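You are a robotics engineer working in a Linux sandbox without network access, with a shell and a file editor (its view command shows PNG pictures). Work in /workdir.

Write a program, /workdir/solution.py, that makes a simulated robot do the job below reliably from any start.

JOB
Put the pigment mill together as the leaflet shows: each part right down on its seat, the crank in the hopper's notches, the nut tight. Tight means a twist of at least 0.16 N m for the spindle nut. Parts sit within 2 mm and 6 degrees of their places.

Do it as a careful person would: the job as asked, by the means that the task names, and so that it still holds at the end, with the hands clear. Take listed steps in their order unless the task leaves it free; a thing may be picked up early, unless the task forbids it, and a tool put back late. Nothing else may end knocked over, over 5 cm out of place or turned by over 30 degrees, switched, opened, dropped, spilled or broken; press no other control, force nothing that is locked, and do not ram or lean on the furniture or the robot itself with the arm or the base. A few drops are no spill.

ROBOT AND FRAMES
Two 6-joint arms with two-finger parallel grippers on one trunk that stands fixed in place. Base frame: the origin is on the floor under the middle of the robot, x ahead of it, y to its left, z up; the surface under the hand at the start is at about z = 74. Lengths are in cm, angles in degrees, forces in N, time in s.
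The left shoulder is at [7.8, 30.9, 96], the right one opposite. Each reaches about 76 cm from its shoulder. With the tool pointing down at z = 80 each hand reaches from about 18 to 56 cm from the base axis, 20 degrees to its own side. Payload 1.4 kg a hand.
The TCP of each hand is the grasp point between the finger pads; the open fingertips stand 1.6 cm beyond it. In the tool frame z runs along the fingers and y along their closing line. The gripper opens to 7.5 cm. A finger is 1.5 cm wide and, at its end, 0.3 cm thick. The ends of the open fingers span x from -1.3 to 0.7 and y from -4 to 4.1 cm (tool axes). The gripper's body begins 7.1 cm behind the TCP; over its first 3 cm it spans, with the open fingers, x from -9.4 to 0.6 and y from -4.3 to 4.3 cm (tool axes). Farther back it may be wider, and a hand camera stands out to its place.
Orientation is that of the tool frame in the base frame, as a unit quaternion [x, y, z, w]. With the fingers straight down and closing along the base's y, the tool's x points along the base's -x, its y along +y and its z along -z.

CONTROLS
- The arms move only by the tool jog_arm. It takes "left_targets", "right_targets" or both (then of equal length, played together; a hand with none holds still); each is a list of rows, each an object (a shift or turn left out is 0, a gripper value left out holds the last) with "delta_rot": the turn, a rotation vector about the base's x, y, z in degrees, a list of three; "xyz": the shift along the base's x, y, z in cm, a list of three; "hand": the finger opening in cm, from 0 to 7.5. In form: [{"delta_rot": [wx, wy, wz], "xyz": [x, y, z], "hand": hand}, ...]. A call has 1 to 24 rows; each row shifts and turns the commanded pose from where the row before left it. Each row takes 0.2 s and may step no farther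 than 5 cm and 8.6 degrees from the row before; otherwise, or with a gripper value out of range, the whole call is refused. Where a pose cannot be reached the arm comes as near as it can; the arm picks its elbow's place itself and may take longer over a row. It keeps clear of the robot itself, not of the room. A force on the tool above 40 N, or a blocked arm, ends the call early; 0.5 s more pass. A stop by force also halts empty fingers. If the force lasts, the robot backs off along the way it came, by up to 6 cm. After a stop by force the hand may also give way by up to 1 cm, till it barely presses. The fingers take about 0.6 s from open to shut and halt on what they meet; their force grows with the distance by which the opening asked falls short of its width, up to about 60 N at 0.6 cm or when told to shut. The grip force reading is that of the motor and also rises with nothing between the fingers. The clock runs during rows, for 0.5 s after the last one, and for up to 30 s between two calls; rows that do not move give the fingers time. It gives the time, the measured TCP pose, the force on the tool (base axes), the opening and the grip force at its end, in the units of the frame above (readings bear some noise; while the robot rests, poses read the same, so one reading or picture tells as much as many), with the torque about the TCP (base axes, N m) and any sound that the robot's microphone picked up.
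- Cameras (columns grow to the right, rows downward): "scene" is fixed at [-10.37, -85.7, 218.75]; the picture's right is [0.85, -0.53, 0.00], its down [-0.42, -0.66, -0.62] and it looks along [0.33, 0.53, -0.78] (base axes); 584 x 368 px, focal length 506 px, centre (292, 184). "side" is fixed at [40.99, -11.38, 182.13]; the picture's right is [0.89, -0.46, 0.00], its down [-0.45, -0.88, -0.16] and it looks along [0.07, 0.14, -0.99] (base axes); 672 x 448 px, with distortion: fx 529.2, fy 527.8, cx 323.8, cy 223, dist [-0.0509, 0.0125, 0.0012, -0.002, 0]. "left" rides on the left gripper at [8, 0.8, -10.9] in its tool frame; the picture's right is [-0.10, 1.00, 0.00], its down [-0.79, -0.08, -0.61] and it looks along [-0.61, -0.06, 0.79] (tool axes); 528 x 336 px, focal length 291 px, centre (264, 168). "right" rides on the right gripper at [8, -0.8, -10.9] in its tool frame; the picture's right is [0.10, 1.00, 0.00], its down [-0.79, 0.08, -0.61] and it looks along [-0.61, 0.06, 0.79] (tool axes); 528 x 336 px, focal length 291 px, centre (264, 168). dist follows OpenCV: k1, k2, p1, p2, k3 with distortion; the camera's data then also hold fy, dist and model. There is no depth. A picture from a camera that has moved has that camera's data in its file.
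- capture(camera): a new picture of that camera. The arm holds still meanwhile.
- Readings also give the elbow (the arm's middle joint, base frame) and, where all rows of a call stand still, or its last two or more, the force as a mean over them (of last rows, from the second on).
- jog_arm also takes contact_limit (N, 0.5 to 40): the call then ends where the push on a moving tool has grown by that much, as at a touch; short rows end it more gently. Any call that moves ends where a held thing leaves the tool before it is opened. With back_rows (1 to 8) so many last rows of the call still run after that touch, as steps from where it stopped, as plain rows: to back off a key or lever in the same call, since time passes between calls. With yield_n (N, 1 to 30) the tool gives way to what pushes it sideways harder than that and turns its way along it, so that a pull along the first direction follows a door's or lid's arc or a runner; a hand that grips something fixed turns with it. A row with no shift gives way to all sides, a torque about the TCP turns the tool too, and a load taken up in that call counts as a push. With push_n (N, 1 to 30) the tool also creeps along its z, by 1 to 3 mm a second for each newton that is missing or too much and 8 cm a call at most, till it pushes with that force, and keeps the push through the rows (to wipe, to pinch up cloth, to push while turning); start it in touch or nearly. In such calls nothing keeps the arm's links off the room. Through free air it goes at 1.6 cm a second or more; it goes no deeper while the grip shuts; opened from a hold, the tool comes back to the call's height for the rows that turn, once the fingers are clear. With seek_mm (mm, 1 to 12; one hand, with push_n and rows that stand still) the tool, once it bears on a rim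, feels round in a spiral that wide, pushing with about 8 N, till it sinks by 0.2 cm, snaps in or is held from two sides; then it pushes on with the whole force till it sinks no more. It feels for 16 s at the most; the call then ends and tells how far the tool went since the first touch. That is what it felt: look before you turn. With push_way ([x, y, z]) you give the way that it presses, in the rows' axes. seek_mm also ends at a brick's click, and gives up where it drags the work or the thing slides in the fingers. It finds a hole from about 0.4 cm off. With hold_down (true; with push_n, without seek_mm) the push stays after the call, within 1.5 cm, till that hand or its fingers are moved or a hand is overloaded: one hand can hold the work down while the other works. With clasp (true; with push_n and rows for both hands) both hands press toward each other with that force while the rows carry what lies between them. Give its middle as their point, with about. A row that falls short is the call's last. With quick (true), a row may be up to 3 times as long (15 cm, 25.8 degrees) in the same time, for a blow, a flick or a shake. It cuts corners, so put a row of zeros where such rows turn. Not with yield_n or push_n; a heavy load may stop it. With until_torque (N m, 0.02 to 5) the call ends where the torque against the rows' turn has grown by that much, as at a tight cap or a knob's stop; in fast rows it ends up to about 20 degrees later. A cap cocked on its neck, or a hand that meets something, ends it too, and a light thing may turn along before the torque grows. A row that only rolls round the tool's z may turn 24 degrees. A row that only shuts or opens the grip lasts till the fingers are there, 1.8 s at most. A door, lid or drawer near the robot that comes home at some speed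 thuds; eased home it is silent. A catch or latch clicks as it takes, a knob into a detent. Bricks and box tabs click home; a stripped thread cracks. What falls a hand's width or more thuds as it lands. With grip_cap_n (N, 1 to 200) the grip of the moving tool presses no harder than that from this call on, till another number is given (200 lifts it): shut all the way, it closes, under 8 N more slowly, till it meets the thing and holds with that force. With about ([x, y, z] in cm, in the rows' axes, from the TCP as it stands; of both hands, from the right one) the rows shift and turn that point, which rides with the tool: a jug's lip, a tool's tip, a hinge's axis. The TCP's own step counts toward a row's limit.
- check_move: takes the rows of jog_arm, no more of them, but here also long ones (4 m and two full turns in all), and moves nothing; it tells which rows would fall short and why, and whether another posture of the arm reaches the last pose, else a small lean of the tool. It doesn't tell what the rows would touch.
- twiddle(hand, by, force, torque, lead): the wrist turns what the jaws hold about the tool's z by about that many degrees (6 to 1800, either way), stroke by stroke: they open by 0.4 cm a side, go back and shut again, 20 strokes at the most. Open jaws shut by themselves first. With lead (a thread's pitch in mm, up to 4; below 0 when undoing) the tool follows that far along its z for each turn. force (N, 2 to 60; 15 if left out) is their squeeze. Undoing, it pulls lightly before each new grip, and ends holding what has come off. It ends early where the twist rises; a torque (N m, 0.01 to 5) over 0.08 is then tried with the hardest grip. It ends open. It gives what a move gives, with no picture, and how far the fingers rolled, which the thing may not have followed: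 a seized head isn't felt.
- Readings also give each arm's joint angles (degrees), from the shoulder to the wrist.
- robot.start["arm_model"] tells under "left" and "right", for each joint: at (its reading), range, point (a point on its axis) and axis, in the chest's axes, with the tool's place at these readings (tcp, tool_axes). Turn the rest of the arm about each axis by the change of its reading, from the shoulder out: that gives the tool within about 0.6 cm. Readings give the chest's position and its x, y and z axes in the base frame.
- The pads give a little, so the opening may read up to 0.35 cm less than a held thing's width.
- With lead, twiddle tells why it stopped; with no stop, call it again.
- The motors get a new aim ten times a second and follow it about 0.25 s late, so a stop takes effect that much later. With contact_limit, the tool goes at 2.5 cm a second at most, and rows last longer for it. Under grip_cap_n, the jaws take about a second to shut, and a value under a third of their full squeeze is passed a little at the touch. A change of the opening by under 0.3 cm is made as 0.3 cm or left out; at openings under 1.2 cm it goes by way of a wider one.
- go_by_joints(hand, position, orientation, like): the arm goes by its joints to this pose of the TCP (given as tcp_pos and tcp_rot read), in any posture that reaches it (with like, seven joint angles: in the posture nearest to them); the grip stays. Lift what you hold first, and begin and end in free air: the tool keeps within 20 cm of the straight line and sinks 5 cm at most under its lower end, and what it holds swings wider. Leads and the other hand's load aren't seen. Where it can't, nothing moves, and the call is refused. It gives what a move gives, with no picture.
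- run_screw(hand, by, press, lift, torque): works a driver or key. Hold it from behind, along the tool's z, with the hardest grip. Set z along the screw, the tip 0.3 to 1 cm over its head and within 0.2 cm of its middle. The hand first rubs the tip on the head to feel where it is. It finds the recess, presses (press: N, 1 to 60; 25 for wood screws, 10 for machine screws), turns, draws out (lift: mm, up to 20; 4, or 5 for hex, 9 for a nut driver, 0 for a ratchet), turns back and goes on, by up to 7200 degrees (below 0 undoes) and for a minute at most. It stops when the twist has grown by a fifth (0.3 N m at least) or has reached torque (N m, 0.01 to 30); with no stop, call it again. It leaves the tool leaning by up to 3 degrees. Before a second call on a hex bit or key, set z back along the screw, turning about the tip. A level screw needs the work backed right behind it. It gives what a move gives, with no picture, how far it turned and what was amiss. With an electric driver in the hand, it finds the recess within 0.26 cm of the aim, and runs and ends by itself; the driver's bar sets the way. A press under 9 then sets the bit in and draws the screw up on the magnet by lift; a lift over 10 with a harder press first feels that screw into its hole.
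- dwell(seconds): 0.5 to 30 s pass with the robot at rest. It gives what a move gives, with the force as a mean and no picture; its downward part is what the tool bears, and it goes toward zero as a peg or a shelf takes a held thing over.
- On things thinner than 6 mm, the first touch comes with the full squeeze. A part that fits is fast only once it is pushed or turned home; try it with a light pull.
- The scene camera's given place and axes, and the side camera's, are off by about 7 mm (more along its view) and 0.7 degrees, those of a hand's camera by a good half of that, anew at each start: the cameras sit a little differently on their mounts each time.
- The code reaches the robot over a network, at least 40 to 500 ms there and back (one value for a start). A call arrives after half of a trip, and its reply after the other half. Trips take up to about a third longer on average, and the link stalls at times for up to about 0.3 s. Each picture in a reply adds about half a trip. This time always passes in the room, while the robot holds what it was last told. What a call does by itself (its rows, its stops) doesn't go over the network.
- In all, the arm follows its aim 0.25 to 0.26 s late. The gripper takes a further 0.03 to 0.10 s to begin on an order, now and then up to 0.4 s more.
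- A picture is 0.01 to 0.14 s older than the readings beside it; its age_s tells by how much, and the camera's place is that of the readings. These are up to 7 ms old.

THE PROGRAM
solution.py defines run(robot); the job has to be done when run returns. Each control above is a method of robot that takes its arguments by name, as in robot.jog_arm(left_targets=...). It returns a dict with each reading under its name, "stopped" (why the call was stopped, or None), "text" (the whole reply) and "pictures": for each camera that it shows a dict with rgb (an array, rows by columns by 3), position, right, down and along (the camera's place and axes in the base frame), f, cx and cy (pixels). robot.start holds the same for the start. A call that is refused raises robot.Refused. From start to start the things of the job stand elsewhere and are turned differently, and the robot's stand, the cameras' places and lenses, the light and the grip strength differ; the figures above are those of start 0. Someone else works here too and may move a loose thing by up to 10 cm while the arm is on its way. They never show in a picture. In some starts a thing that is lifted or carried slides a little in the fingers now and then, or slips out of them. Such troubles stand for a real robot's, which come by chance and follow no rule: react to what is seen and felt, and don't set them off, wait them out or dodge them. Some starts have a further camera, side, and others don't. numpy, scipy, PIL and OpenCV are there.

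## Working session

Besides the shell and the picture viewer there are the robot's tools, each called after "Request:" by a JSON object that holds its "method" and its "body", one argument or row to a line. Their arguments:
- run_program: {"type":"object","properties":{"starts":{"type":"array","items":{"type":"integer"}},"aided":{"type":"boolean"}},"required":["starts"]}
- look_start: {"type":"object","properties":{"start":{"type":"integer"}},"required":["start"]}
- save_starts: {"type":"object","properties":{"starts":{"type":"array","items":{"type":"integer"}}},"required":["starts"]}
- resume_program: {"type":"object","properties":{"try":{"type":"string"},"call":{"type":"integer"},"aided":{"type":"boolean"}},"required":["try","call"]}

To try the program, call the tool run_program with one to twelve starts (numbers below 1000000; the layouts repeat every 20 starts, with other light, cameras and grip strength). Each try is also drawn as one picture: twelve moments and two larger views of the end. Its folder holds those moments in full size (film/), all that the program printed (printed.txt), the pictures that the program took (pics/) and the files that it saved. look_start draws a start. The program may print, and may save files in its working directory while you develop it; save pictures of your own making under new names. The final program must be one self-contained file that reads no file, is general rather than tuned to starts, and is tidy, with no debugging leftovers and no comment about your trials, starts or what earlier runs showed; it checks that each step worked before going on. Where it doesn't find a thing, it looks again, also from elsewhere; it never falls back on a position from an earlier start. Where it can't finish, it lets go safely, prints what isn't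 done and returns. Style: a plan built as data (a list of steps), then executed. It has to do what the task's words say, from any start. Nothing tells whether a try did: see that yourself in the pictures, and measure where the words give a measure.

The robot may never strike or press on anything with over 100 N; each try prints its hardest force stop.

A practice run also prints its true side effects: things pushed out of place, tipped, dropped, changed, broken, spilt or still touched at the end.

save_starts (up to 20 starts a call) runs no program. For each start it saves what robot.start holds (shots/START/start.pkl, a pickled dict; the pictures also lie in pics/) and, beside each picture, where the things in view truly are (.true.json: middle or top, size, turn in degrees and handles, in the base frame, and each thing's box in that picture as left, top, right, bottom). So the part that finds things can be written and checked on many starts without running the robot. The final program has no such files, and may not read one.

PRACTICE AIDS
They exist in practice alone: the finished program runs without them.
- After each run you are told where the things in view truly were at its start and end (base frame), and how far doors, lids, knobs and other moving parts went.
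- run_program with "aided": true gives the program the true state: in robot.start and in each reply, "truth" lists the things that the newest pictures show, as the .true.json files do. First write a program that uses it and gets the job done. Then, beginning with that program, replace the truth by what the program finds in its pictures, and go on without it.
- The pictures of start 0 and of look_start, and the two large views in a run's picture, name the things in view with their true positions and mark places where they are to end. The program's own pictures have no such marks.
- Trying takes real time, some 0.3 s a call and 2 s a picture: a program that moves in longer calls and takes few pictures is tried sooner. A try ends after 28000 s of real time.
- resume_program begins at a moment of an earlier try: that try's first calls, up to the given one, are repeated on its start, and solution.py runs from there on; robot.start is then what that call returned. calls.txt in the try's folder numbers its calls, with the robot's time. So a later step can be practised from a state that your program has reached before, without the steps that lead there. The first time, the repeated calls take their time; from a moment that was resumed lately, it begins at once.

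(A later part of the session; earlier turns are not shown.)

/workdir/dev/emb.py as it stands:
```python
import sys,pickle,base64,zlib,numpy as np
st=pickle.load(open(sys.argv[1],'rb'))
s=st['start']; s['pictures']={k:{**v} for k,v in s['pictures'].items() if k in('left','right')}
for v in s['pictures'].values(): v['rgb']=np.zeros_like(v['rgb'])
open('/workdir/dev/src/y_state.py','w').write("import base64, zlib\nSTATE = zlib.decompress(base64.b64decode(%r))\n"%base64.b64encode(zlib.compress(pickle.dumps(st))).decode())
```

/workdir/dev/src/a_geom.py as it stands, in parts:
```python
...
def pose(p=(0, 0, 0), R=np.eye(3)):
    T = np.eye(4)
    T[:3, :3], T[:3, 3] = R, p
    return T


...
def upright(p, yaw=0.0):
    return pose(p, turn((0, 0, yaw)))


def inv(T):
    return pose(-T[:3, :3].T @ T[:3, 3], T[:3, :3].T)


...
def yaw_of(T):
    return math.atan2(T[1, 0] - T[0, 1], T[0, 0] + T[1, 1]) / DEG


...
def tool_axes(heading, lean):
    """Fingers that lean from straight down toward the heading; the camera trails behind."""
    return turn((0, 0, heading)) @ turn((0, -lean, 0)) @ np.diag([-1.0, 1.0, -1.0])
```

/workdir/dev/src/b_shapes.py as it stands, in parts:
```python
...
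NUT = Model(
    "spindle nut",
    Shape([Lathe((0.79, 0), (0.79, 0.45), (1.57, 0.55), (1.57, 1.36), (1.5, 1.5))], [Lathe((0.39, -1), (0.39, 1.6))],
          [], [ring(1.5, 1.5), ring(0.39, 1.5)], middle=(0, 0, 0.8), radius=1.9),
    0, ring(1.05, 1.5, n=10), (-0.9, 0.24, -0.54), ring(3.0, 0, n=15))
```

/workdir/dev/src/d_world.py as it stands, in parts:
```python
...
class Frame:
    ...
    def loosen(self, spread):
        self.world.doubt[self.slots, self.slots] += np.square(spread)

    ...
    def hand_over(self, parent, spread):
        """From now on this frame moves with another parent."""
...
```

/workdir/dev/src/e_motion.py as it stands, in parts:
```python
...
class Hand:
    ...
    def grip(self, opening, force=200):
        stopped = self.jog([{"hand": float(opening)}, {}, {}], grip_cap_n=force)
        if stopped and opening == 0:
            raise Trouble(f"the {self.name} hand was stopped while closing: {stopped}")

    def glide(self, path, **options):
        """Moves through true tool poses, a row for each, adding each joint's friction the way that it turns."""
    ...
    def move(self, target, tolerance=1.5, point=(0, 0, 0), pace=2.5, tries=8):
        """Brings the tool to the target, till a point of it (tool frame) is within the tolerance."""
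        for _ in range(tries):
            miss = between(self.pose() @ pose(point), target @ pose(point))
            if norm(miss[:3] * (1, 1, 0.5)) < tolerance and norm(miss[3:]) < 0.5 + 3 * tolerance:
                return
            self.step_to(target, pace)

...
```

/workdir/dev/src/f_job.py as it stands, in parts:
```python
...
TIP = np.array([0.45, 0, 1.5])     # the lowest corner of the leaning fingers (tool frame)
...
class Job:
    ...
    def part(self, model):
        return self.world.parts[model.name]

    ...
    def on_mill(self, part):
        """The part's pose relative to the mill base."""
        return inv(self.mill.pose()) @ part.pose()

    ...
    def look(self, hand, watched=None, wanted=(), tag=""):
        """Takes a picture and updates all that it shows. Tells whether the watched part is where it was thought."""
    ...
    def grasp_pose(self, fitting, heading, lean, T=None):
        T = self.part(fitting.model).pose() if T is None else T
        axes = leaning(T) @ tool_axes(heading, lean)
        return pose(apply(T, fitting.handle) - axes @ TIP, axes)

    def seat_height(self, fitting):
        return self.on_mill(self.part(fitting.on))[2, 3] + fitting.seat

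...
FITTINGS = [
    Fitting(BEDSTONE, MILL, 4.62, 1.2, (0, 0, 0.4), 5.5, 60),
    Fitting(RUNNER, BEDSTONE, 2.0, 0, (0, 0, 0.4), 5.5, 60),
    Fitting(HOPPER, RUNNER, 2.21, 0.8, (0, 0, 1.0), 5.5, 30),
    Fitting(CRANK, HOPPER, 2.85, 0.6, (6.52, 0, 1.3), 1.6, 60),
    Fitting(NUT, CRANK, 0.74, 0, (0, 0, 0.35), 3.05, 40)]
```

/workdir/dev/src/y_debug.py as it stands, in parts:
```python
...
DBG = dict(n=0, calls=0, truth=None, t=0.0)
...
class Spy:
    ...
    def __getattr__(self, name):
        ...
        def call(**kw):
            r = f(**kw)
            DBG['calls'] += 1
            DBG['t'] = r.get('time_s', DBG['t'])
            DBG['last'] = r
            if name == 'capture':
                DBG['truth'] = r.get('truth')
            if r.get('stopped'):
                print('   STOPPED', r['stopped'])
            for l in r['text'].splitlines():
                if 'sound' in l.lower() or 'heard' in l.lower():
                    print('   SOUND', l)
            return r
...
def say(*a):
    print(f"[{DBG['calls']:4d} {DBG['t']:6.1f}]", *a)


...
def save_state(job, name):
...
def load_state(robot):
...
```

```bash
cd /workdir/runs/010_start0; grep -E "rel|turn|push|SOUND" printed.txt | cut -c1-190 | head -60
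```

```text
[ 337  315.2] push hd 33.5 nut [ 0.02  0.06 13.17] F [-0.9  0.1  8.6] T [-0.04  0.15  0.01] w 3.1
[ 338  316.0] push hd 33.6 nut [ 0.    0.08 13.13] F [-0.5  0.9  9.6] T [-0.05  0.14 -0.03] w 3.1
[ 339  316.0] 0 right pushed mill 0.64 beds 0.22? runn 0.71 copp 0.49 cran 0.65 spin 0.67
[ 340  316.0] 1 left pushed mill 0.55 beds 0.45 runn 0.53 copp 0.53 cran 0.58 spin 0.36
[ 340  316.0]    spindle nut rel [ 0.03  0.01 13.2 ] yaw 29.6 (mill 2.6) tilt [0.09 0.29] sd [0.02 0.02 0.02 8.14] TRUE [54.4, -2.0, 89.3] yaw -60.0 tilt 0 foot 88.5 F [-0.5  0.9  9.6] w 3.1
[ 341  318.1]   turn hd 14.4 nut [-0.07  0.13 13.18] F [-7.1 -5.4  4.6] T [0.  0.1 0.1] w 3.1
[ 342  319.5]   turn hd -5.8 nut [-0.05 -0.05 13.18] F [-6.9 -3.7  4.2] T [0.08 0.   0.07] w 3.1
[ 346  324.3]    spindle nut rel [ 0.07  0.09 13.23] yaw -11.6 (mill 2.6) tilt [ 0.49 -0.57] sd [0.02 0.03 0.02 7.89] TRUE [54.5, -2.0, 89.3] yaw -99.0 tilt 0 foot 88.5 F [-6.6 -2.3 -0.4] w 
[ 352  331.6] push hd 67.5 nut [ 0.07  0.05 13.18] F [ 0.3  1.9 -0.4] T [0.02 0.03 0.04] w 3.08
[ 353  333.0]   turn hd 49.1 nut [ 0.12  0.1  13.21] F [3.5 1.7 2.6] T [ 0.02 -0.07  0.13] w 3.08
[ 354  334.4]   turn hd 28.5 nut [ 0.14  0.02 13.18] F [-2.7 -1.7  2.3] T [0.14 0.05 0.06] w 3.08
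[ 355  335.8]   turn hd 8.1 nut [ 0.1  -0.12 13.15] F [-6.8 -5.8  1. ] T [0.18 0.07 0.07] w 3.08
[ 356  337.2]   turn hd -11.9 nut [ 0.01 -0.38 13.07] F [-6.3 -5.4  2. ] T [0.09 0.04 0.09] w 3.08
[ 360  342.0]    spindle nut rel [-0.01 -0.13 13.23] yaw -92.6 (mill 2.5) tilt [ 0.   -0.18] sd [0.09 0.03 0.03 5.34] TRUE [54.5, -2.0, 89.3] yaw -178.0 tilt 0 foot 88.5 F [-6.2 -2.  -0.8] w
[ 365  348.2] push hd 68.1 nut [-0.01 -0.12 13.2 ] F [ 0.6  0.1 -0.3] T [0.05 0.07 0.06] w 3.12
[ 366  349.6]   turn hd 49.4 nut [-0.02  0.01 13.28] F [5.4 2.6 0.6] T [-0.06  0.09  0.04] w 3.12
[ 367  351.0]   turn hd 29.4 nut [-0.02 -0.04 13.26] F [-0.5  0.3  1. ] T [ 0.09 -0.07  0.11] w 3.12
[ 368  352.4]   turn hd 9.0 nut [-0.1  -0.09 13.21] F [-6.5 -4.9  1.4] T [ 0.1  -0.01  0.08] w 3.12
[ 369  354.0]   turn hd -11.6 nut [-0.15 -0.3  13.13] F [-6.7 -5.8  2.8] T [-0.04  0.01  0.06] w 3.12
[ 373  358.8]    spindle nut rel [ 0.06  0.07 13.18] yaw -171.7 (mill 2.5) tilt [ 0.38 -0.28] sd [0.02 0.03 0.01 5.47] TRUE [54.5, -2.0, 89.2] yaw 103.0 tilt 0 foot 88.5 F [-5.7 -2.  -0.6] w
[ 379  366.1] push hd 67.7 nut [ 0.06  0.07 13.13] F [4.4 2.  3.5] T [-0.03  0.16  0.06] w 3.12
[ 380  367.5]   turn hd 48.7 nut [ 0.11  0.11 13.19] F [6.5 2.5 0.6] T [-0.07  0.07  0.09] w 3.12
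[ 381  368.9]   turn hd 28.7 nut [ 0.12  0.05 13.22] F [5.1 2.5 2.1] T [0.03 0.15 0.09] w 3.12
[ 382  370.2]   turn hd 8.5 nut [ 0.04 -0.05 13.17] F [-5.3 -4.9  0.4] T [0.06 0.09 0.1 ] w 3.12
[ 383  371.6]   turn hd -11.4 nut [-0.04 -0.21 13.1 ] F [-5.5 -4.9 -0.5] T [-0.08  0.03  0.06] w 3.12
[ 387  376.6]    spindle nut rel [ 0.05  0.05 13.15] yaw 109.2 (mill 2.5) tilt [ 0.27 -0.47] sd [0.03 0.02 0.01 5.67] TRUE [54.5, -2.0, 89.2] yaw 24.0 tilt 0 foot 88.5 F [-6.8 -2.4 -0.5] w 4
[ 393  383.7] push hd 68.1 nut [ 0.02  0.12 13.12] F [6.1 2.1 2. ] T [0.   0.16 0.08] w 3.08
[ 394  385.1]   turn hd 49.2 nut [-0.01  0.19 13.16] F [4.7 0.8 2. ] T [-0.05  0.08  0.08] w 3.08
[ 395  386.5]   turn hd 29.0 nut [-0.01  0.13 13.18] F [-5.5 -4.  -4.4] T [ 0.05 -0.02  0.08] w 3.08
[ 396  387.9]   turn hd 9.0 nut [-0.08  0.01 13.16] F [-6.  -6.  -0.2] T [0.05 0.04 0.07] w 3.08
[ 397  389.3]   turn hd -10.3 nut [-0.17 -0.05 13.17] F [-6.2 -6.3 -0.7] T [-0.04  0.04  0.09] w 3.08
[ 401  393.9]    spindle nut rel [-0.02 -0.11 13.14] yaw 30.8 (mill 2.5) tilt [-0.64 -0.3 ] sd [0.03 0.03 0.02 5.87] TRUE [54.5, -2.0, 89.2] yaw -55.0 tilt 0 foot 88.4 F [-6.4 -3.  -1. ] w 4
[ 407  401.1] push hd 67.6 nut [-0.06 -0.12 13.08] F [4.  2.7 3.4] T [-0.03  0.13  0.04] w 3.15
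[ 408  402.4]   turn hd 48.8 nut [-0.04  0.02 13.15] F [4.2 2.2 3. ] T [0.01 0.01 0.06] w 3.15
[ 409  403.8]   turn hd 28.8 nut [-0.   -0.08 13.19] F [-4.5 -2.5 -0.2] T [ 0.01 -0.06  0.07] w 3.15
[ 410  405.2]   turn hd 8.2 nut [-0.09 -0.12 13.15] F [-6.7 -4.8  0. ] T [ 0.15 -0.01  0.08] w 3.15
[ 411  406.6]   turn hd -11.2 nut [-0.16 -0.31 13.12] F [-6.1 -3.9  1.7] T [0.   0.09 0.1 ] w 3.15
[ 415  411.6]    spindle nut rel [ 0.01 -0.01 13.1 ] yaw -46.9 (mill 2.5) tilt [ 0.03 -0.07] sd [0.04 0.07 0.03 9.13] TRUE [54.5, -2.0, 89.1] yaw -134.0 tilt 0 foot 88.4 F [-6.3 -2.4 -1.4] w
[ 421  418.6] push hd 67.6 nut [ 0.01 -0.01 13.  ] F [2.9 1.8 5.1] T [-0.12  0.02  0.02] w 3.1
[ 422  420.0]   turn hd 49.0 nut [ 0.06  0.08 13.11] F [4.7 2.3 1.5] T [-0.09  0.    0.1 ] w 3.08
[ 423  421.4]   turn hd 29.1 nut [ 0.07  0.1  13.16] F [-1.8 -0.7 -3.1] T [-0.05 -0.03  0.04] w 3.08
[ 424  422.8]   turn hd 8.7 nut [ 0.06 -0.   13.09] F [-5.9 -4.7  0.4] T [ 0.06 -0.02  0.07] w 3.08
[ 425  424.2]   turn hd -10.4 nut [ 0.   -0.23 13.06] F [-6.6 -4.9  0.3] T [0.01 0.02 0.1 ] w 3.08
[ 429  429.0]    spindle nut rel [ 0.07  0.04 13.08] yaw -125.2 (mill 2.5) tilt [-0.26 -0.48] sd [0.03 0.02 0.01 9.24] TRUE [54.5, -2.0, 89.1] yaw 152.0 tilt 0 foot 88.4 F [-6.1 -1.6 -1.2] w
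[ 435  436.0] push hd 67.9 nut [ 0.02  0.08 13.06] F [6.2 1.2 2.1] T [0.04 0.15 0.06] w 3.12
[ 436  437.4]   turn hd 48.9 nut [ 0.06  0.17 13.11] F [ 2.5 -0.2  2.7] T [-0.07 -0.07  0.08] w 3.12
[ 437  438.9]   turn hd 28.7 nut [ 0.07  0.07 13.15] F [-1.2  0.  -0.3] T [0.06 0.01 0.08] w 3.12
[ 438  440.2]   turn hd 8.5 nut [ 0.02 -0.05 13.11] F [-7.1 -5.8  0. ] T [0.1  0.02 0.09] w 3.12
[ 439  441.6]   turn hd -10.5 nut [-0.02 -0.24 13.12] F [-5.9 -5.4 -0.8] T [0.   0.06 0.09] w 3.12
[ 443  446.4]    spindle nut rel [ 0.09  0.09 13.03] yaw 156.1 (mill 2.5) tilt [-0.29 -0.21] sd [0.02 0.03 0.02 9.36] TRUE [54.5, -2.0, 89.1] yaw 73.0 tilt 0 foot 88.3 F [-6.9 -2.3 -1.1] w 4
[ 449  453.6] push hd 68.1 nut [ 0.09  0.11 13.06] F [7.3 2.4 0. ] T [0.   0.26 0.03] w 3.15
```

```bash
cd /workdir/dev; python3 emb.py ../runs/010_start0/state_nut8.pkl; tail -2 ../runs/010_start0/calls.txt; sed -i "s/            if name == 'capture':/            if r.get('truth'):/" src/y_debug.py
cat > src/z_exp.py <<'EOF'

def run(robot):
    job = load_state(Spy(robot))
    L, R = job.hands
    f = FITTINGS[4]; nut = job.part(NUT); mill = job.mill
    print([t for t in DBG['truth'] or [] if 'nut' in t['name']])
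    def tr(n): return [(t['yaw'], t['foot_top_z'][0]) for t in DBG['truth'] or [] if t['name'] == n]
    def rep(tag):
        say(tag, 'hd', round(yaw_of(R.pose() @ inv(pose(R=tool_axes(0, 46)))), 1), 'nut', job.on_mill(nut)[:3, 3], 'F', R.arm.force, 'T', R.arm.torque, 'w', R.arm.opening, DBG['last']['right_finger_force'], tr('spindle nut'), tr('crank'), tr('mill base'))
    def G(hd, z):
        return job.grasp_pose(f, hd, 46, mill.pose() @ upright((0, 0, z)))
    z = job.on_mill(nut)[2, 3]
    nut.hand_over(mill, (0.02, 0.02, 0.05, .5, .5, 1))
    R.grip(4.6)
    hi, lo = 80, -20
    R.move(G(hi, z), 0.15, TIP)
    for k in range(30):
        R.grip(0, 12)
        T0 = R.pose(); M = mill.pose()
        near = z < 12.47
        st = R.glide([M @ upright((0, 0, -a * .125 / 360), -a) @ inv(M) @ T0 for a in np.linspace(0, hi - lo, 48 if near else 15)[1:]], until_torque=0.12 if near else 0.2); rep('turned')
        if st:
            break
        R.grip(4.6); z -= 100 * .125 / 360
        R.glide([G(a, z) for a in np.linspace(lo, hi, 15)[1:]])
        nut.loosen((0.02, 0.02, 0.05, .3, .3, 0))
        if k % 3 == 0 or z < 12.55:
            job.look(R, nut, tag='open'); z = job.on_mill(nut)[2, 3]; say('   z', z, 'seat', job.seat_height(f))
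        R.move(G(hi, z), 0.15, TIP, tries=3)
    print([t for t in DBG['truth'] or [] if 'nut' in t['name']])
    R.grip(4.6); rep('open')
    hd = yaw_of(R.pose() @ inv(pose(R=tool_axes(0, 46))))
    R.glide([G(a, z) for a in np.linspace(hd, 60, 15)[1:]]); job.look(R, nut, tag='open'); job.look(L, nut, tag='open'); z = job.on_mill(nut)[2, 3]; say('   z', z, 'seat', job.seat_height(f))
    R.move(G(60, z), 0.1, TIP)
    save_state(job, 'snug')
    for force in (8, 15, 30, 60):
        R.grip(0, force); rep(f'shut {force}')
        for i in range(10):
            M = mill.pose()
            R.glide([M @ upright((0, 0, 0), -2) @ inv(M) @ R.pose(), ]); rep('  step')
EOF
./mk.sh a_geom.py b_shapes.py c_vision.py d_world.py e_motion.py f_job.py y_debug.py y_state.py z_exp.py
```

```text
448 452.8 s jog_arm
449 453.6 s jog_arm
1302 solution.py
```

Request:
{"method": "resume_program", "body": {
  "try": "010_start0",
  "call": 449,
  "aided": true
}}

```text
start 0: the program ran to its end; ended at 768 s after 197 calls; force stops 0; side effects: quern nut is still touched; picture: runs/011_start0/film.png
truly, at the start (base frame, cm): bedstone middle [52.0, 15.0, 76.3], turned -70.0 degrees; runner stone middle [52.0, -18.5, 76.8], turned -55.0 degrees; copper hopper middle [52.8, 25.5, 77.0], turned -30.0 degrees; crank middle [59.8, -29.0, 78.1], turned -90.0 degrees; spindle nut middle [51.4, -29.0, 76.0], turned -90.0 degrees; mill base middle [54.4, -2.0, 82.3], turned -90.0 degrees; kit board middle [57.8, -2.0, 75.0], turned -90.0 degrees
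truly, at the end (base frame, cm): bedstone middle [54.2, -2.1, 80.9], turned -98.0 degrees; runner stone middle [54.2, -2.1, 83.4], turned -131.0 degrees; copper hopper middle [54.2, -2.1, 85.8], turned -134.0 degrees; crank middle [53.9, -2.4, 88.9], turned -136.0 degrees; spindle nut middle [54.2, -2.1, 88.5], turned -65.0 degrees; mill base middle [54.2, -2.1, 82.3], turned -95.0 degrees; kit board middle [57.8, -2.0, 75.0], turned -90.0 degrees; leaflet middle [81.6, 8.8, 87.3], turned -89.0 degrees
1.5 -6.8 -0.3] T [0.32 0.1  0.59] w 3.08 29.1 [(-65.0, 87.8)] [(-136.0, 86.9)] [(-95.0, 75.3)]
[ 631  756.1]   step hd 4.8 nut [-0.08  0.03 12.51] F [-3.2 -6.5  0.4] T [0.27 0.12 0.52] w 3.1 31.0 [(-65.0, 87.8)] [(-136.0, 86.9)] [(-95.0, 75.3)]
[ 632  756.9]   step hd 2.5 nut [-0.08  0.03 12.51] F [-2.8 -6.7 -0.2] T [0.23 0.09 0.5 ] w 3.12 32.4 [(-65.0, 87.8)] [(-136.0, 86.9)] [(-95.0, 75.3)]
[ 633  757.7]   step hd 2.2 nut [-0.08  0.03 12.51] F [-2.1 -6.7 -0.8] T [0.2  0.12 0.52] w 3.12 32.4 [(-65.0, 87.8)] [(-136.0, 86.9)] [(-95.0, 75.3)]
[ 634  758.5]   step hd 2.2 nut [-0.08  0.03 12.51] F [-2.6 -6.3 -0.2] T [0.16 0.1  0.49] w 3.12 32.4 [(-65.0, 87.8)] [(-136.0, 86.9)] [(-95.0, 75.3)]
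[ 635  759.3]   step hd 2.2 nut [-0.08  0.03 12.51] F [-2.6 -5.8  0.3] T [0.18 0.1  0.42] w 3.12 32.3 [(-65.0, 87.8)] [(-136.0, 86.9)] [(-95.0, 75.3)]
[ 636  760.5] shut 60 hd 2.1 nut [-0.08  0.03 12.51] F [ 0.2 -4.1  0. ] T [0.13 0.1  0.41] w 3.1 59.5 [(-65.0, 87.8)] [(-136.0, 86.9)] [(-95.0, 75.3)]
[ 637  761.3]   step hd 2.2 nut [-0.08  0.03 12.51] F [-0.8 -3.7  1. ] T [0.16 0.12 0.43] w 3.1 58.5 [(-65.0, 87.8)] [(-136.0, 86.9)] [(-95.0, 75.3)]
[ 638  762.1]   step hd 2.2 nut [-0.08  0.03 12.51] F [-1.1 -4.  -0.1] T [0.16 0.09 0.42] w 3.1 59.3 [(-65.0, 87.8)] [(-136.0, 86.9)] [(-95.0, 75.3)]
[ 639  762.8]   step hd 2.2 nut [-0.08  0.03 12.51] F [-0.2 -2.9  0.8] T [0.18 0.09 0.42] w 3.1 58.2 [(-65.0, 87.8)] [(-136.0, 86.9)] [(-95.0, 75.3)]
[ 640  763.6]   step hd 2.2 nut [-0.08  0.03 12.51] F [-0.1 -3.6  1.2] T [0.2  0.1  0.41] w 3.1 58.8 [(-65.0, 87.8)] [(-136.0, 86.9)] [(-95.0, 75.3)]
[ 641  764.4]   step hd 2.0 nut [-0.08  0.03 12.51] F [ 0.2 -2.9  0.4] T [0.14 0.1  0.41] w 3.1 59.2 [(-65.0, 87.8)] [(-136.0, 86.9)] [(-95.0, 75.3)]
[ 642  765.2]   step hd 2.0 nut [-0.08  0.03 12.51] F [ 0.  -2.9  1.6] T [0.15 0.06 0.4 ] w 3.1 58.7 [(-65.0, 87.8)] [(-136.0, 86.9)] [(-95.0, 75.3)]
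[ 643  766.0]   step hd 2.0 nut [-0.08  0.03 12.51] F [ 0.4 -3.8  1.3] T [0.14 0.11 0.39] w 3.1 58.8 [(-65.0, 87.8)] [(-136.0, 86.9)] [(-95.0, 75.3)]
[ 644  766.8]   step hd 1.9 nut [-0.08  0.03 12.51] F [ 0.1 -3.1  0.8] T [0.14 0.12 0.37] w 3.1 59.1 [(-65.0, 87.8)] [(-136.0, 86.9)] [(-95.0, 75.3)]
[ 645  767.5]   step hd 1.9 nut [-0.08  0.03 12.51] F [ 0.5 -2.9  1. ] T [0.17 0.07 0.38] w 3.1 59.4 [(-65.0, 87.8)] [(-136.0, 86.9)] [(-95.0, 75.3)]
[ 646  768.3]   step hd 1.9 nut [-0.08  0.03 12.51] F [-0.7 -3.6  0.4] T [0.14 0.08 0.39] w 3.1 59.1 [(-65.0, 87.8)] [(-136.0, 86.9)] [(-95.0, 75.3)]
```

```bash
cd /workdir/runs/011_start0; cut -c1-190 printed.txt | grep -v " open mill"
```

```text
[{'name': 'spindle nut', 'centre': [54.5, -2.0, 89.1], 'size': [3.2, 3.2, 1.5], 'yaw': 73.0, 'tilt': 0, 'foot_top_z': [88.3, 89.8]}]
[ 458  467.9] turned hd -6.2 nut [ 0.11  0.12 13.09] F [-7.6 -4.8  2.3] T [-0.07  0.03  0.06] w 3.12 15.3 [(-13.0, 88.3)] [(-82.0, 86.9)] [(-90.0, 75.3)]
[ 461  470.2]    z 13.00125580408519 seat 12.37506949817453
[ 465  480.9] turned hd -7.5 nut [ 0.04  0.01 13.  ] F [-6.4 -4.9  1.3] T [ 0.04 -0.02  0.05] w 3.12 9.0 [(-87.0, 88.3)] [(-82.0, 86.9)] [(-90.0, 75.3)]
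[ 472  493.6] turned hd -6.2 nut [ 0.04  0.01 13.  ] F [-5.4 -5.3  1. ] T [-0.14  0.01  0.08] w 3.08 16.2 [(-172.0, 88.3)] [(-82.0, 86.9)] [(-90.0, 75.3)]
[ 478  505.8] turned hd -6.8 nut [ 0.04  0.01 13.  ] F [-6.7 -5.7  2.4] T [-0.06 -0.02  0.06] w 3.12 12.0 [(101.0, 88.2)] [(-81.0, 86.9)] [(-90.0, 75.3)]
[ 481  508.1]    z 12.912272782338789 seat 12.374215960304019
[ 485  518.4] turned hd -5.7 nut [ 0.06 -0.02 12.91] F [-6.6 -4.   1.4] T [-0.07  0.02  0.07] w 3.12 16.3 [(16.0, 88.2)] [(-78.0, 86.9)] [(-90.0, 75.3)]
[ 492  532.0] turned hd -6.3 nut [ 0.06 -0.02 12.91] F [-4.4 -2.5  1.7] T [-0.22  0.06  0.2 ] w 3.19 11.5 [(-66.0, 88.2)] [(-113.0, 86.9)] [(-90.0, 75.3)]
[ 499  545.5] turned hd -7.1 nut [ 0.06 -0.02 12.91] F [-3.1 -4.  -0.4] T [-0.15  0.02  0.1 ] w 3.17 12.6 [(-153.0, 88.1)] [(-113.0, 86.9)] [(-90.0, 75.3)]
[ 502  547.7]    z 12.82416759340012 seat 12.373777669606275
[ 507  559.2] turned hd -6.9 nut [ 0.07 -0.02 12.82] F [-4.8 -4.4  0. ] T [ 0.   -0.03  0.1 ] w 3.12 11.5 [(122.0, 88.1)] [(-112.0, 86.9)] [(-90.0, 75.3)]
[ 514  571.9] turned hd -6.3 nut [ 0.07 -0.02 12.82] F [-3.1 -1.7  0.6] T [-0.16  0.02  0.1 ] w 3.08 14.5 [(37.0, 88.1)] [(-112.0, 86.9)] [(-90.0, 75.3)]
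[ 521  585.0] turned hd -7.3 nut [ 0.07 -0.02 12.82] F [-5.7 -4.   2.2] T [-0.08  0.04  0.07] w 3.08 12.9 [(-52.0, 88.0)] [(-112.0, 86.9)] [(-90.0, 75.3)]
[ 524  587.1]    z 12.728999063660083 seat 12.373591313619377
[ 529  598.2] turned hd -6.5 nut [ 0.07 -0.03 12.73] F [-6.2 -4.4  3.5] T [-0.08  0.04  0.07] w 3.08 15.9 [(-140.0, 88.0)] [(-110.0, 86.9)] [(-90.0, 75.3)]
[ 536  611.7] turned hd -6.1 nut [ 0.07 -0.03 12.73] F [-6.2 -4.1  1.9] T [-0.1   0.05  0.1 ] w 3.1 15.6 [(132.0, 88.0)] [(-110.0, 86.9)] [(-90.0, 75.3)]
[ 543  624.5] turned hd -6.0 nut [ 0.07 -0.03 12.73] F [-5.5 -4.8  1.6] T [0.   0.05 0.15] w 3.15 9.6 [(46.0, 88.0)] [(-115.0, 86.9)] [(-90.0, 75.3)]
[ 546  626.6]    z 12.632682074434967 seat 12.373414435263404
[ 551  638.1] turned hd -8.3 nut [ 0.07 -0.03 12.63] F [-1.8  0.5  5.8] T [-0.04  0.06  0.07] w 3.15 11.4 [(-44.0, 87.9)] [(-112.0, 86.9)] [(-90.0, 75.3)]
[ 558  652.3] turned hd -7.4 nut [ 0.07 -0.03 12.63] F [-4.  -4.5 -0.1] T [-0.03  0.05  0.14] w 3.1 9.9 [(-116.0, 87.9)] [(-124.0, 86.9)] [(-90.0, 75.3)]
[ 565  665.4] turned hd -6.8 nut [ 0.07 -0.03 12.63] F [-0.3 -0.6  2.6] T [-0.26  0.04  0.2 ] w 3.08 15.8 [(158.0, 87.9)] [(-131.0, 86.9)] [(-90.0, 75.3)]
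[ 568  667.6]    z 12.548859713921289 seat 12.3730018125484
[ 573  678.6] turned hd -6.1 nut [ 0.06 -0.05 12.55] F [-6.  -2.8  3.9] T [-0.13  0.05  0.08] w 3.08 15.6 [(70.0, 87.8)] [(-131.0, 86.9)] [(-90.0, 75.3)]
[ 576  680.9]    z 12.54252105716661 seat 12.37257824127787
[ 581  692.0] turned hd -7.3 nut [ 0.04 -0.06 12.54] F [-5.9 -4.3  2.2] T [-0.04  0.    0.07] w 3.08 15.7 [(-18.0, 87.8)] [(-131.0, 86.9)] [(-90.0, 75.3)]
[ 584  694.1]    z 12.521033971648379 seat 12.372750970529188
[ 589  707.3] turned hd -5.8 nut [ 0.04 -0.06 12.52] F [-1.8 -5.4  0.5] T [0.03 0.01 0.25] w 3.08 11.4 [(-51.0, 87.8)] [(-131.0, 86.9)] [(-90.0, 75.3)]
[ 592  709.3]    z 12.493654717137474 seat 12.372135286096443
   STOPPED stopped in row 4 (right hand): the torque grew by the amount asked; the commanded pose is now the measured one
[ 597  718.9] turned hd 62.8 nut [ 0.04 -0.05 12.49] F [-4.3 -1.5  1.2] T [ 0.07  0.12 -0.16] w 3.15 13.2 [(-63.0, 87.8)] [(-134.0, 86.9)] [(-93.0, 75.3)]
[{'name': 'spindle nut', 'centre': [54.4, -2.1, 88.5], 'size': [3.2, 3.2, 1.5], 'yaw': -63.0, 'tilt': 0, 'foot_top_z': [87.8, 89.3]}]
[ 598  725.3] open hd 63.0 nut [ 0.04 -0.05 12.49] F [-0.1 -0.4 -0.2] T [0.   0.03 0.  ] w 4.64 0.2 [(-63.0, 87.8)] [(-134.0, 86.9)] [(-93.0, 75.3)]
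[ 601  728.7]    z 12.508212341413852 seat 12.372187430658505
[ 602  730.3] SAVED snug
[ 603  732.5] shut 8 hd 59.9 nut [-0.08  0.03 12.51] F [-0.1  0.4 -0.1] T [ 0.07 -0.08  0.06] w 3.17 6.7 [(-63.0, 87.8)] [(-134.0, 86.9)] [(-93.0, 75.3)]
[ 604  733.5]   step hd 58.2 nut [-0.08  0.03 12.51] F [ 6.2  2.2 -0.5] T [-0.01  0.1   0.18] w 3.17 7.6 [(-63.0, 87.8)] [(-134.0, 86.9)] [(-93.0, 75.3)]
[ 605  734.3]   step hd 56.5 nut [-0.08  0.03 12.51] F [ 7.   1.9 -2.1] T [0.03 0.09 0.17] w 3.17 7.4 [(-63.0, 87.8)] [(-134.0, 86.9)] [(-94.0, 75.3)]
[ 606  735.1]   step hd 54.6 nut [-0.08  0.03 12.51] F [5.1 0.8 0.4] T [0.02 0.02 0.17] w 3.17 7.3 [(-63.0, 87.8)] [(-134.0, 86.9)] [(-94.0, 75.3)]
[ 607  735.9]   step hd 52.6 nut [-0.08  0.03 12.51] F [ 7.9  3.3 -0.5] T [0.01 0.08 0.13] w 3.17 7.1 [(-63.0, 87.8)] [(-134.0, 86.9)] [(-94.0, 75.3)]
[ 608  736.6]   step hd 50.7 nut [-0.08  0.03 12.51] F [ 7.3  2.9 -0.6] T [-0.01  0.07  0.09] w 3.17 6.8 [(-63.0, 87.8)] [(-134.0, 86.9)] [(-94.0, 75.3)]
[ 609  737.4]   step hd 48.5 nut [-0.08  0.03 12.51] F [ 7.1  3.  -0.8] T [-0.03  0.08  0.1 ] w 3.15 5.6 [(-63.0, 87.8)] [(-134.0, 86.9)] [(-94.0, 75.3)]
[ 610  738.2]   step hd 46.3 nut [-0.08  0.03 12.51] F [ 7.3  2.8 -1.5] T [0.   0.11 0.07] w 3.15 5.6 [(-63.0, 87.8)] [(-134.0, 86.9)] [(-94.0, 75.3)]
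[ 611  739.0]   step hd 44.2 nut [-0.08  0.03 12.51] F [ 6.8  3.3 -1.7] T [-0.01  0.11  0.08] w 3.12 4.8 [(-63.0, 87.8)] [(-134.0, 86.9)] [(-94.0, 75.3)]
[ 612  740.3]   step hd 42.0 nut [-0.08  0.03 12.51] F [ 7.4  2.5 -0.6] T [-0.04  0.05  0.14] w 3.1 7.2 [(-63.0, 87.8)] [(-134.0, 86.9)] [(-94.0, 75.3)]
[ 613  741.1]   step hd 40.0 nut [-0.08  0.03 12.51] F [ 6.   2.3 -0.5] T [-0.03  0.09  0.19] w 3.1 7.3 [(-63.0, 87.8)] [(-134.0, 86.9)] [(-94.0, 75.3)]
[ 614  742.2] shut 15 hd 39.8 nut [-0.08  0.03 12.51] F [ 0.6 -0.9 -3.2] T [ 0.03 -0.01  0.22] w 3.08 16.2 [(-63.0, 87.8)] [(-134.0, 86.9)] [(-94.0, 75.3)]
[ 615  743.0]   step hd 38.5 nut [-0.08  0.03 12.51] F [ 6.8  1.3 -0.8] T [0.05 0.21 0.32] w 3.08 16.3 [(-63.0, 87.8)] [(-134.0, 86.9)] [(-94.0, 75.3)]
[ 616  743.8]   step hd 36.6 nut [-0.08  0.03 12.51] F [ 4.3  0.4 -0.9] T [0.06 0.16 0.37] w 3.1 17.7 [(-63.0, 87.8)] [(-134.0, 86.9)] [(-94.0, 75.3)]
[ 617  744.6]   step hd 34.4 nut [-0.08  0.03 12.51] F [ 2.4 -1.4 -1.3] T [0.03 0.13 0.32] w 3.12 18.6 [(-63.0, 87.8)] [(-134.0, 86.9)] [(-94.0, 75.3)]
[ 618  745.5]   step hd 31.6 nut [-0.08  0.03 12.51] F [-1.9 -3.  -4.3] T [0.08 0.05 0.28] w 3.15 17.4 [(-64.0, 87.8)] [(-134.0, 86.9)] [(-94.0, 75.3)]
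[ 619  746.3]   step hd 29.4 nut [-0.08  0.03 12.51] F [-1.6 -3.5  0.3] T [0.02 0.06 0.27] w 3.15 19.0 [(-64.0, 87.8)] [(-134.0, 86.9)] [(-94.0, 75.3)]
[ 620  747.1]   step hd 26.6 nut [-0.08  0.03 12.51] F [-2.1 -5.2 -0.4] T [0.07 0.04 0.22] w 3.15 18.8 [(-64.0, 87.8)] [(-134.0, 86.9)] [(-94.0, 75.3)]
[ 621  747.9]   step hd 24.4 nut [-0.08  0.03 12.51] F [-1.8 -4.3  0. ] T [0.08 0.05 0.21] w 3.15 19.3 [(-64.0, 87.8)] [(-134.0, 86.9)] [(-94.0, 75.3)]
[ 622  748.7]   step hd 22.1 nut [-0.08  0.03 12.51] F [ 0.7 -1.7  0.3] T [0.02 0.01 0.18] w 3.15 17.8 [(-64.0, 87.8)] [(-134.0, 86.9)] [(-94.0, 75.3)]
[ 623  749.5]   step hd 19.3 nut [-0.08  0.03 12.51] F [-4.  -4.2  1. ] T [0.05 0.01 0.14] w 3.12 17.1 [(-64.0, 87.8)] [(-134.0, 86.9)] [(-94.0, 75.3)]
[ 624  750.2]   step hd 16.5 nut [-0.08  0.03 12.51] F [-3.2 -4.3  0. ] T [0.09 0.03 0.12] w 3.1 15.3 [(-64.0, 87.8)] [(-134.0, 86.9)] [(-94.0, 75.3)]
[ 625  751.4] shut 30 hd 16.0 nut [-0.08  0.03 12.51] F [-3.2 -4.9  0. ] T [0.12 0.03 0.09] w 3.08 28.8 [(-64.0, 87.8)] [(-134.0, 86.9)] [(-94.0, 75.3)]
[ 626  752.2]   step hd 14.2 nut [-0.08  0.03 12.51] F [-4.  -6.  -0.8] T [0.21 0.09 0.31] w 3.08 28.4 [(-64.0, 87.8)] [(-134.0, 86.9)] [(-94.0, 75.3)]
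[ 627  753.0]   step hd 12.3 nut [-0.08  0.03 12.51] F [-2.6 -5.5  0.1] T [0.23 0.15 0.3 ] w 3.06 27.8 [(-64.0, 87.8)] [(-134.0, 86.9)] [(-94.0, 75.3)]
[ 628  753.8]   step hd 10.5 nut [-0.08  0.03 12.51] F [-1.7 -5.7 -0.5] T [0.23 0.05 0.42] w 3.06 27.8 [(-64.0, 87.8)] [(-135.0, 86.9)] [(-94.0, 75.3)]
[ 629  754.6]   step hd 8.7 nut [-0.08  0.03 12.51] F [-2.2 -8.1 -0.6] T [0.34 0.13 0.46] w 3.08 28.5 [(-65.0, 87.8)] [(-135.0, 86.9)] [(-95.0, 75.3)]
[ 630  755.4]   step hd 7.0 nut [-0.08  0.03 12.51] F [-1.5 -6.8 -0.3] T [0.32 0.1  0.59] w 3.08 29.1 [(-65.0, 87.8)] [(-136.0, 86.9)] [(-95.0, 75.3)]
[ 631  756.1]   step hd 4.8 nut [-0.08  0.03 12.51] F [-3.2 -6.5  0.4] T [0.27 0.12 0.52] w 3.1 31.0 [(-65.0, 87.8)] [(-136.0, 86.9)] [(-95.0, 75.3)]
[ 632  756.9]   step hd 2.5 nut [-0.08  0.03 12.51] F [-2.8 -6.7 -0.2] T [0.23 0.09 0.5 ] w 3.12 32.4 [(-65.0, 87.8)] [(-136.0, 86.9)] [(-95.0, 75.3)]
[ 633  757.7]   step hd 2.2 nut [-0.08  0.03 12.51] F [-2.1 -6.7 -0.8] T [0.2  0.12 0.52] w 3.12 32.4 [(-65.0, 87.8)] [(-136.0, 86.9)] [(-95.0, 75.3)]
[ 634  758.5]   step hd 2.2 nut [-0.08  0.03 12.51] F [-2.6 -6.3 -0.2] T [0.16 0.1  0.49] w 3.12 32.4 [(-65.0, 87.8)] [(-136.0, 86.9)] [(-95.0, 75.3)]
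[ 635  759.3]   step hd 2.2 nut [-0.08  0.03 12.51] F [-2.6 -5.8  0.3] T [0.18 0.1  0.42] w 3.12 32.3 [(-65.0, 87.8)] [(-136.0, 86.9)] [(-95.0, 75.3)]
[ 636  760.5] shut 60 hd 2.1 nut [-0.08  0.03 12.51] F [ 0.2 -4.1  0. ] T [0.13 0.1  0.41] w 3.1 59.5 [(-65.0, 87.8)] [(-136.0, 86.9)] [(-95.0, 75.3)]
[ 637  761.3]   step hd 2.2 nut [-0.08  0.03 12.51] F [-0.8 -3.7  1. ] T [0.16 0.12 0.43] w 3.1 58.5 [(-65.0, 87.8)] [(-136.0, 86.9)] [(-95.0, 75.3)]
[ 638  762.1]   step hd 2.2 nut [-0.08  0.03 12.51] F [-1.1 -4.  -0.1] T [0.16 0.09 0.42] w 3.1 59.3 [(-65.0, 87.8)] [(-136.0, 86.9)] [(-95.0, 75.3)]
[ 639  762.8]   step hd 2.2 nut [-0.08  0.03 12.51] F [-0.2 -2.9  0.8] T [0.18 0.09 0.42] w 3.1 58.2 [(-65.0, 87.8)] [(-136.0, 86.9)] [(-95.0, 75.3)]
[ 640  763.6]   step hd 2.2 nut [-0.08  0.03 12.51] F [-0.1 -3.6  1.2] T [0.2  0.1  0.41] w 3.1 58.8 [(-65.0, 87.8)] [(-136.0, 86.9)] [(-95.0, 75.3)]
[ 641  764.4]   step hd 2.0 nut [-0.08  0.03 12.51] F [ 0.2 -2.9  0.4] T [0.14 0.1  0.41] w 3.1 59.2 [(-65.0, 87.8)] [(-136.0, 86.9)] [(-95.0, 75.3)]
[ 642  765.2]   step hd 2.0 nut [-0.08  0.03 12.51] F [ 0.  -2.9  1.6] T [0.15 0.06 0.4 ] w 3.1 58.7 [(-65.0, 87.8)] [(-136.0, 86.9)] [(-95.0, 75.3)]
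[ 643  766.0]   step hd 2.0 nut [-0.08  0.03 12.51] F [ 0.4 -3.8  1.3] T [0.14 0.11 0.39] w 3.1 58.8 [(-65.0, 87.8)] [(-136.0, 86.9)] [(-95.0, 75.3)]
[ 644  766.8]   step hd 1.9 nut [-0.08  0.03 12.51] F [ 0.1 -3.1  0.8] T [0.14 0.12 0.37] w 3.1 59.1 [(-65.0, 87.8)] [(-136.0, 86.9)] [(-95.0, 75.3)]
[ 645  767.5]   step hd 1.9 nut [-0.08  0.03 12.51] F [ 0.5 -2.9  1. ] T [0.17 0.07 0.38] w 3.1 59.4 [(-65.0, 87.8)] [(-136.0, 86.9)] [(-95.0, 75.3)]
[ 646  768.3]   step hd 1.9 nut [-0.08  0.03 12.51] F [-0.7 -3.6  0.4] T [0.14 0.08 0.39] w 3.1 59.1 [(-65.0, 87.8)] [(-136.0, 86.9)] [(-95.0, 75.3)]
```

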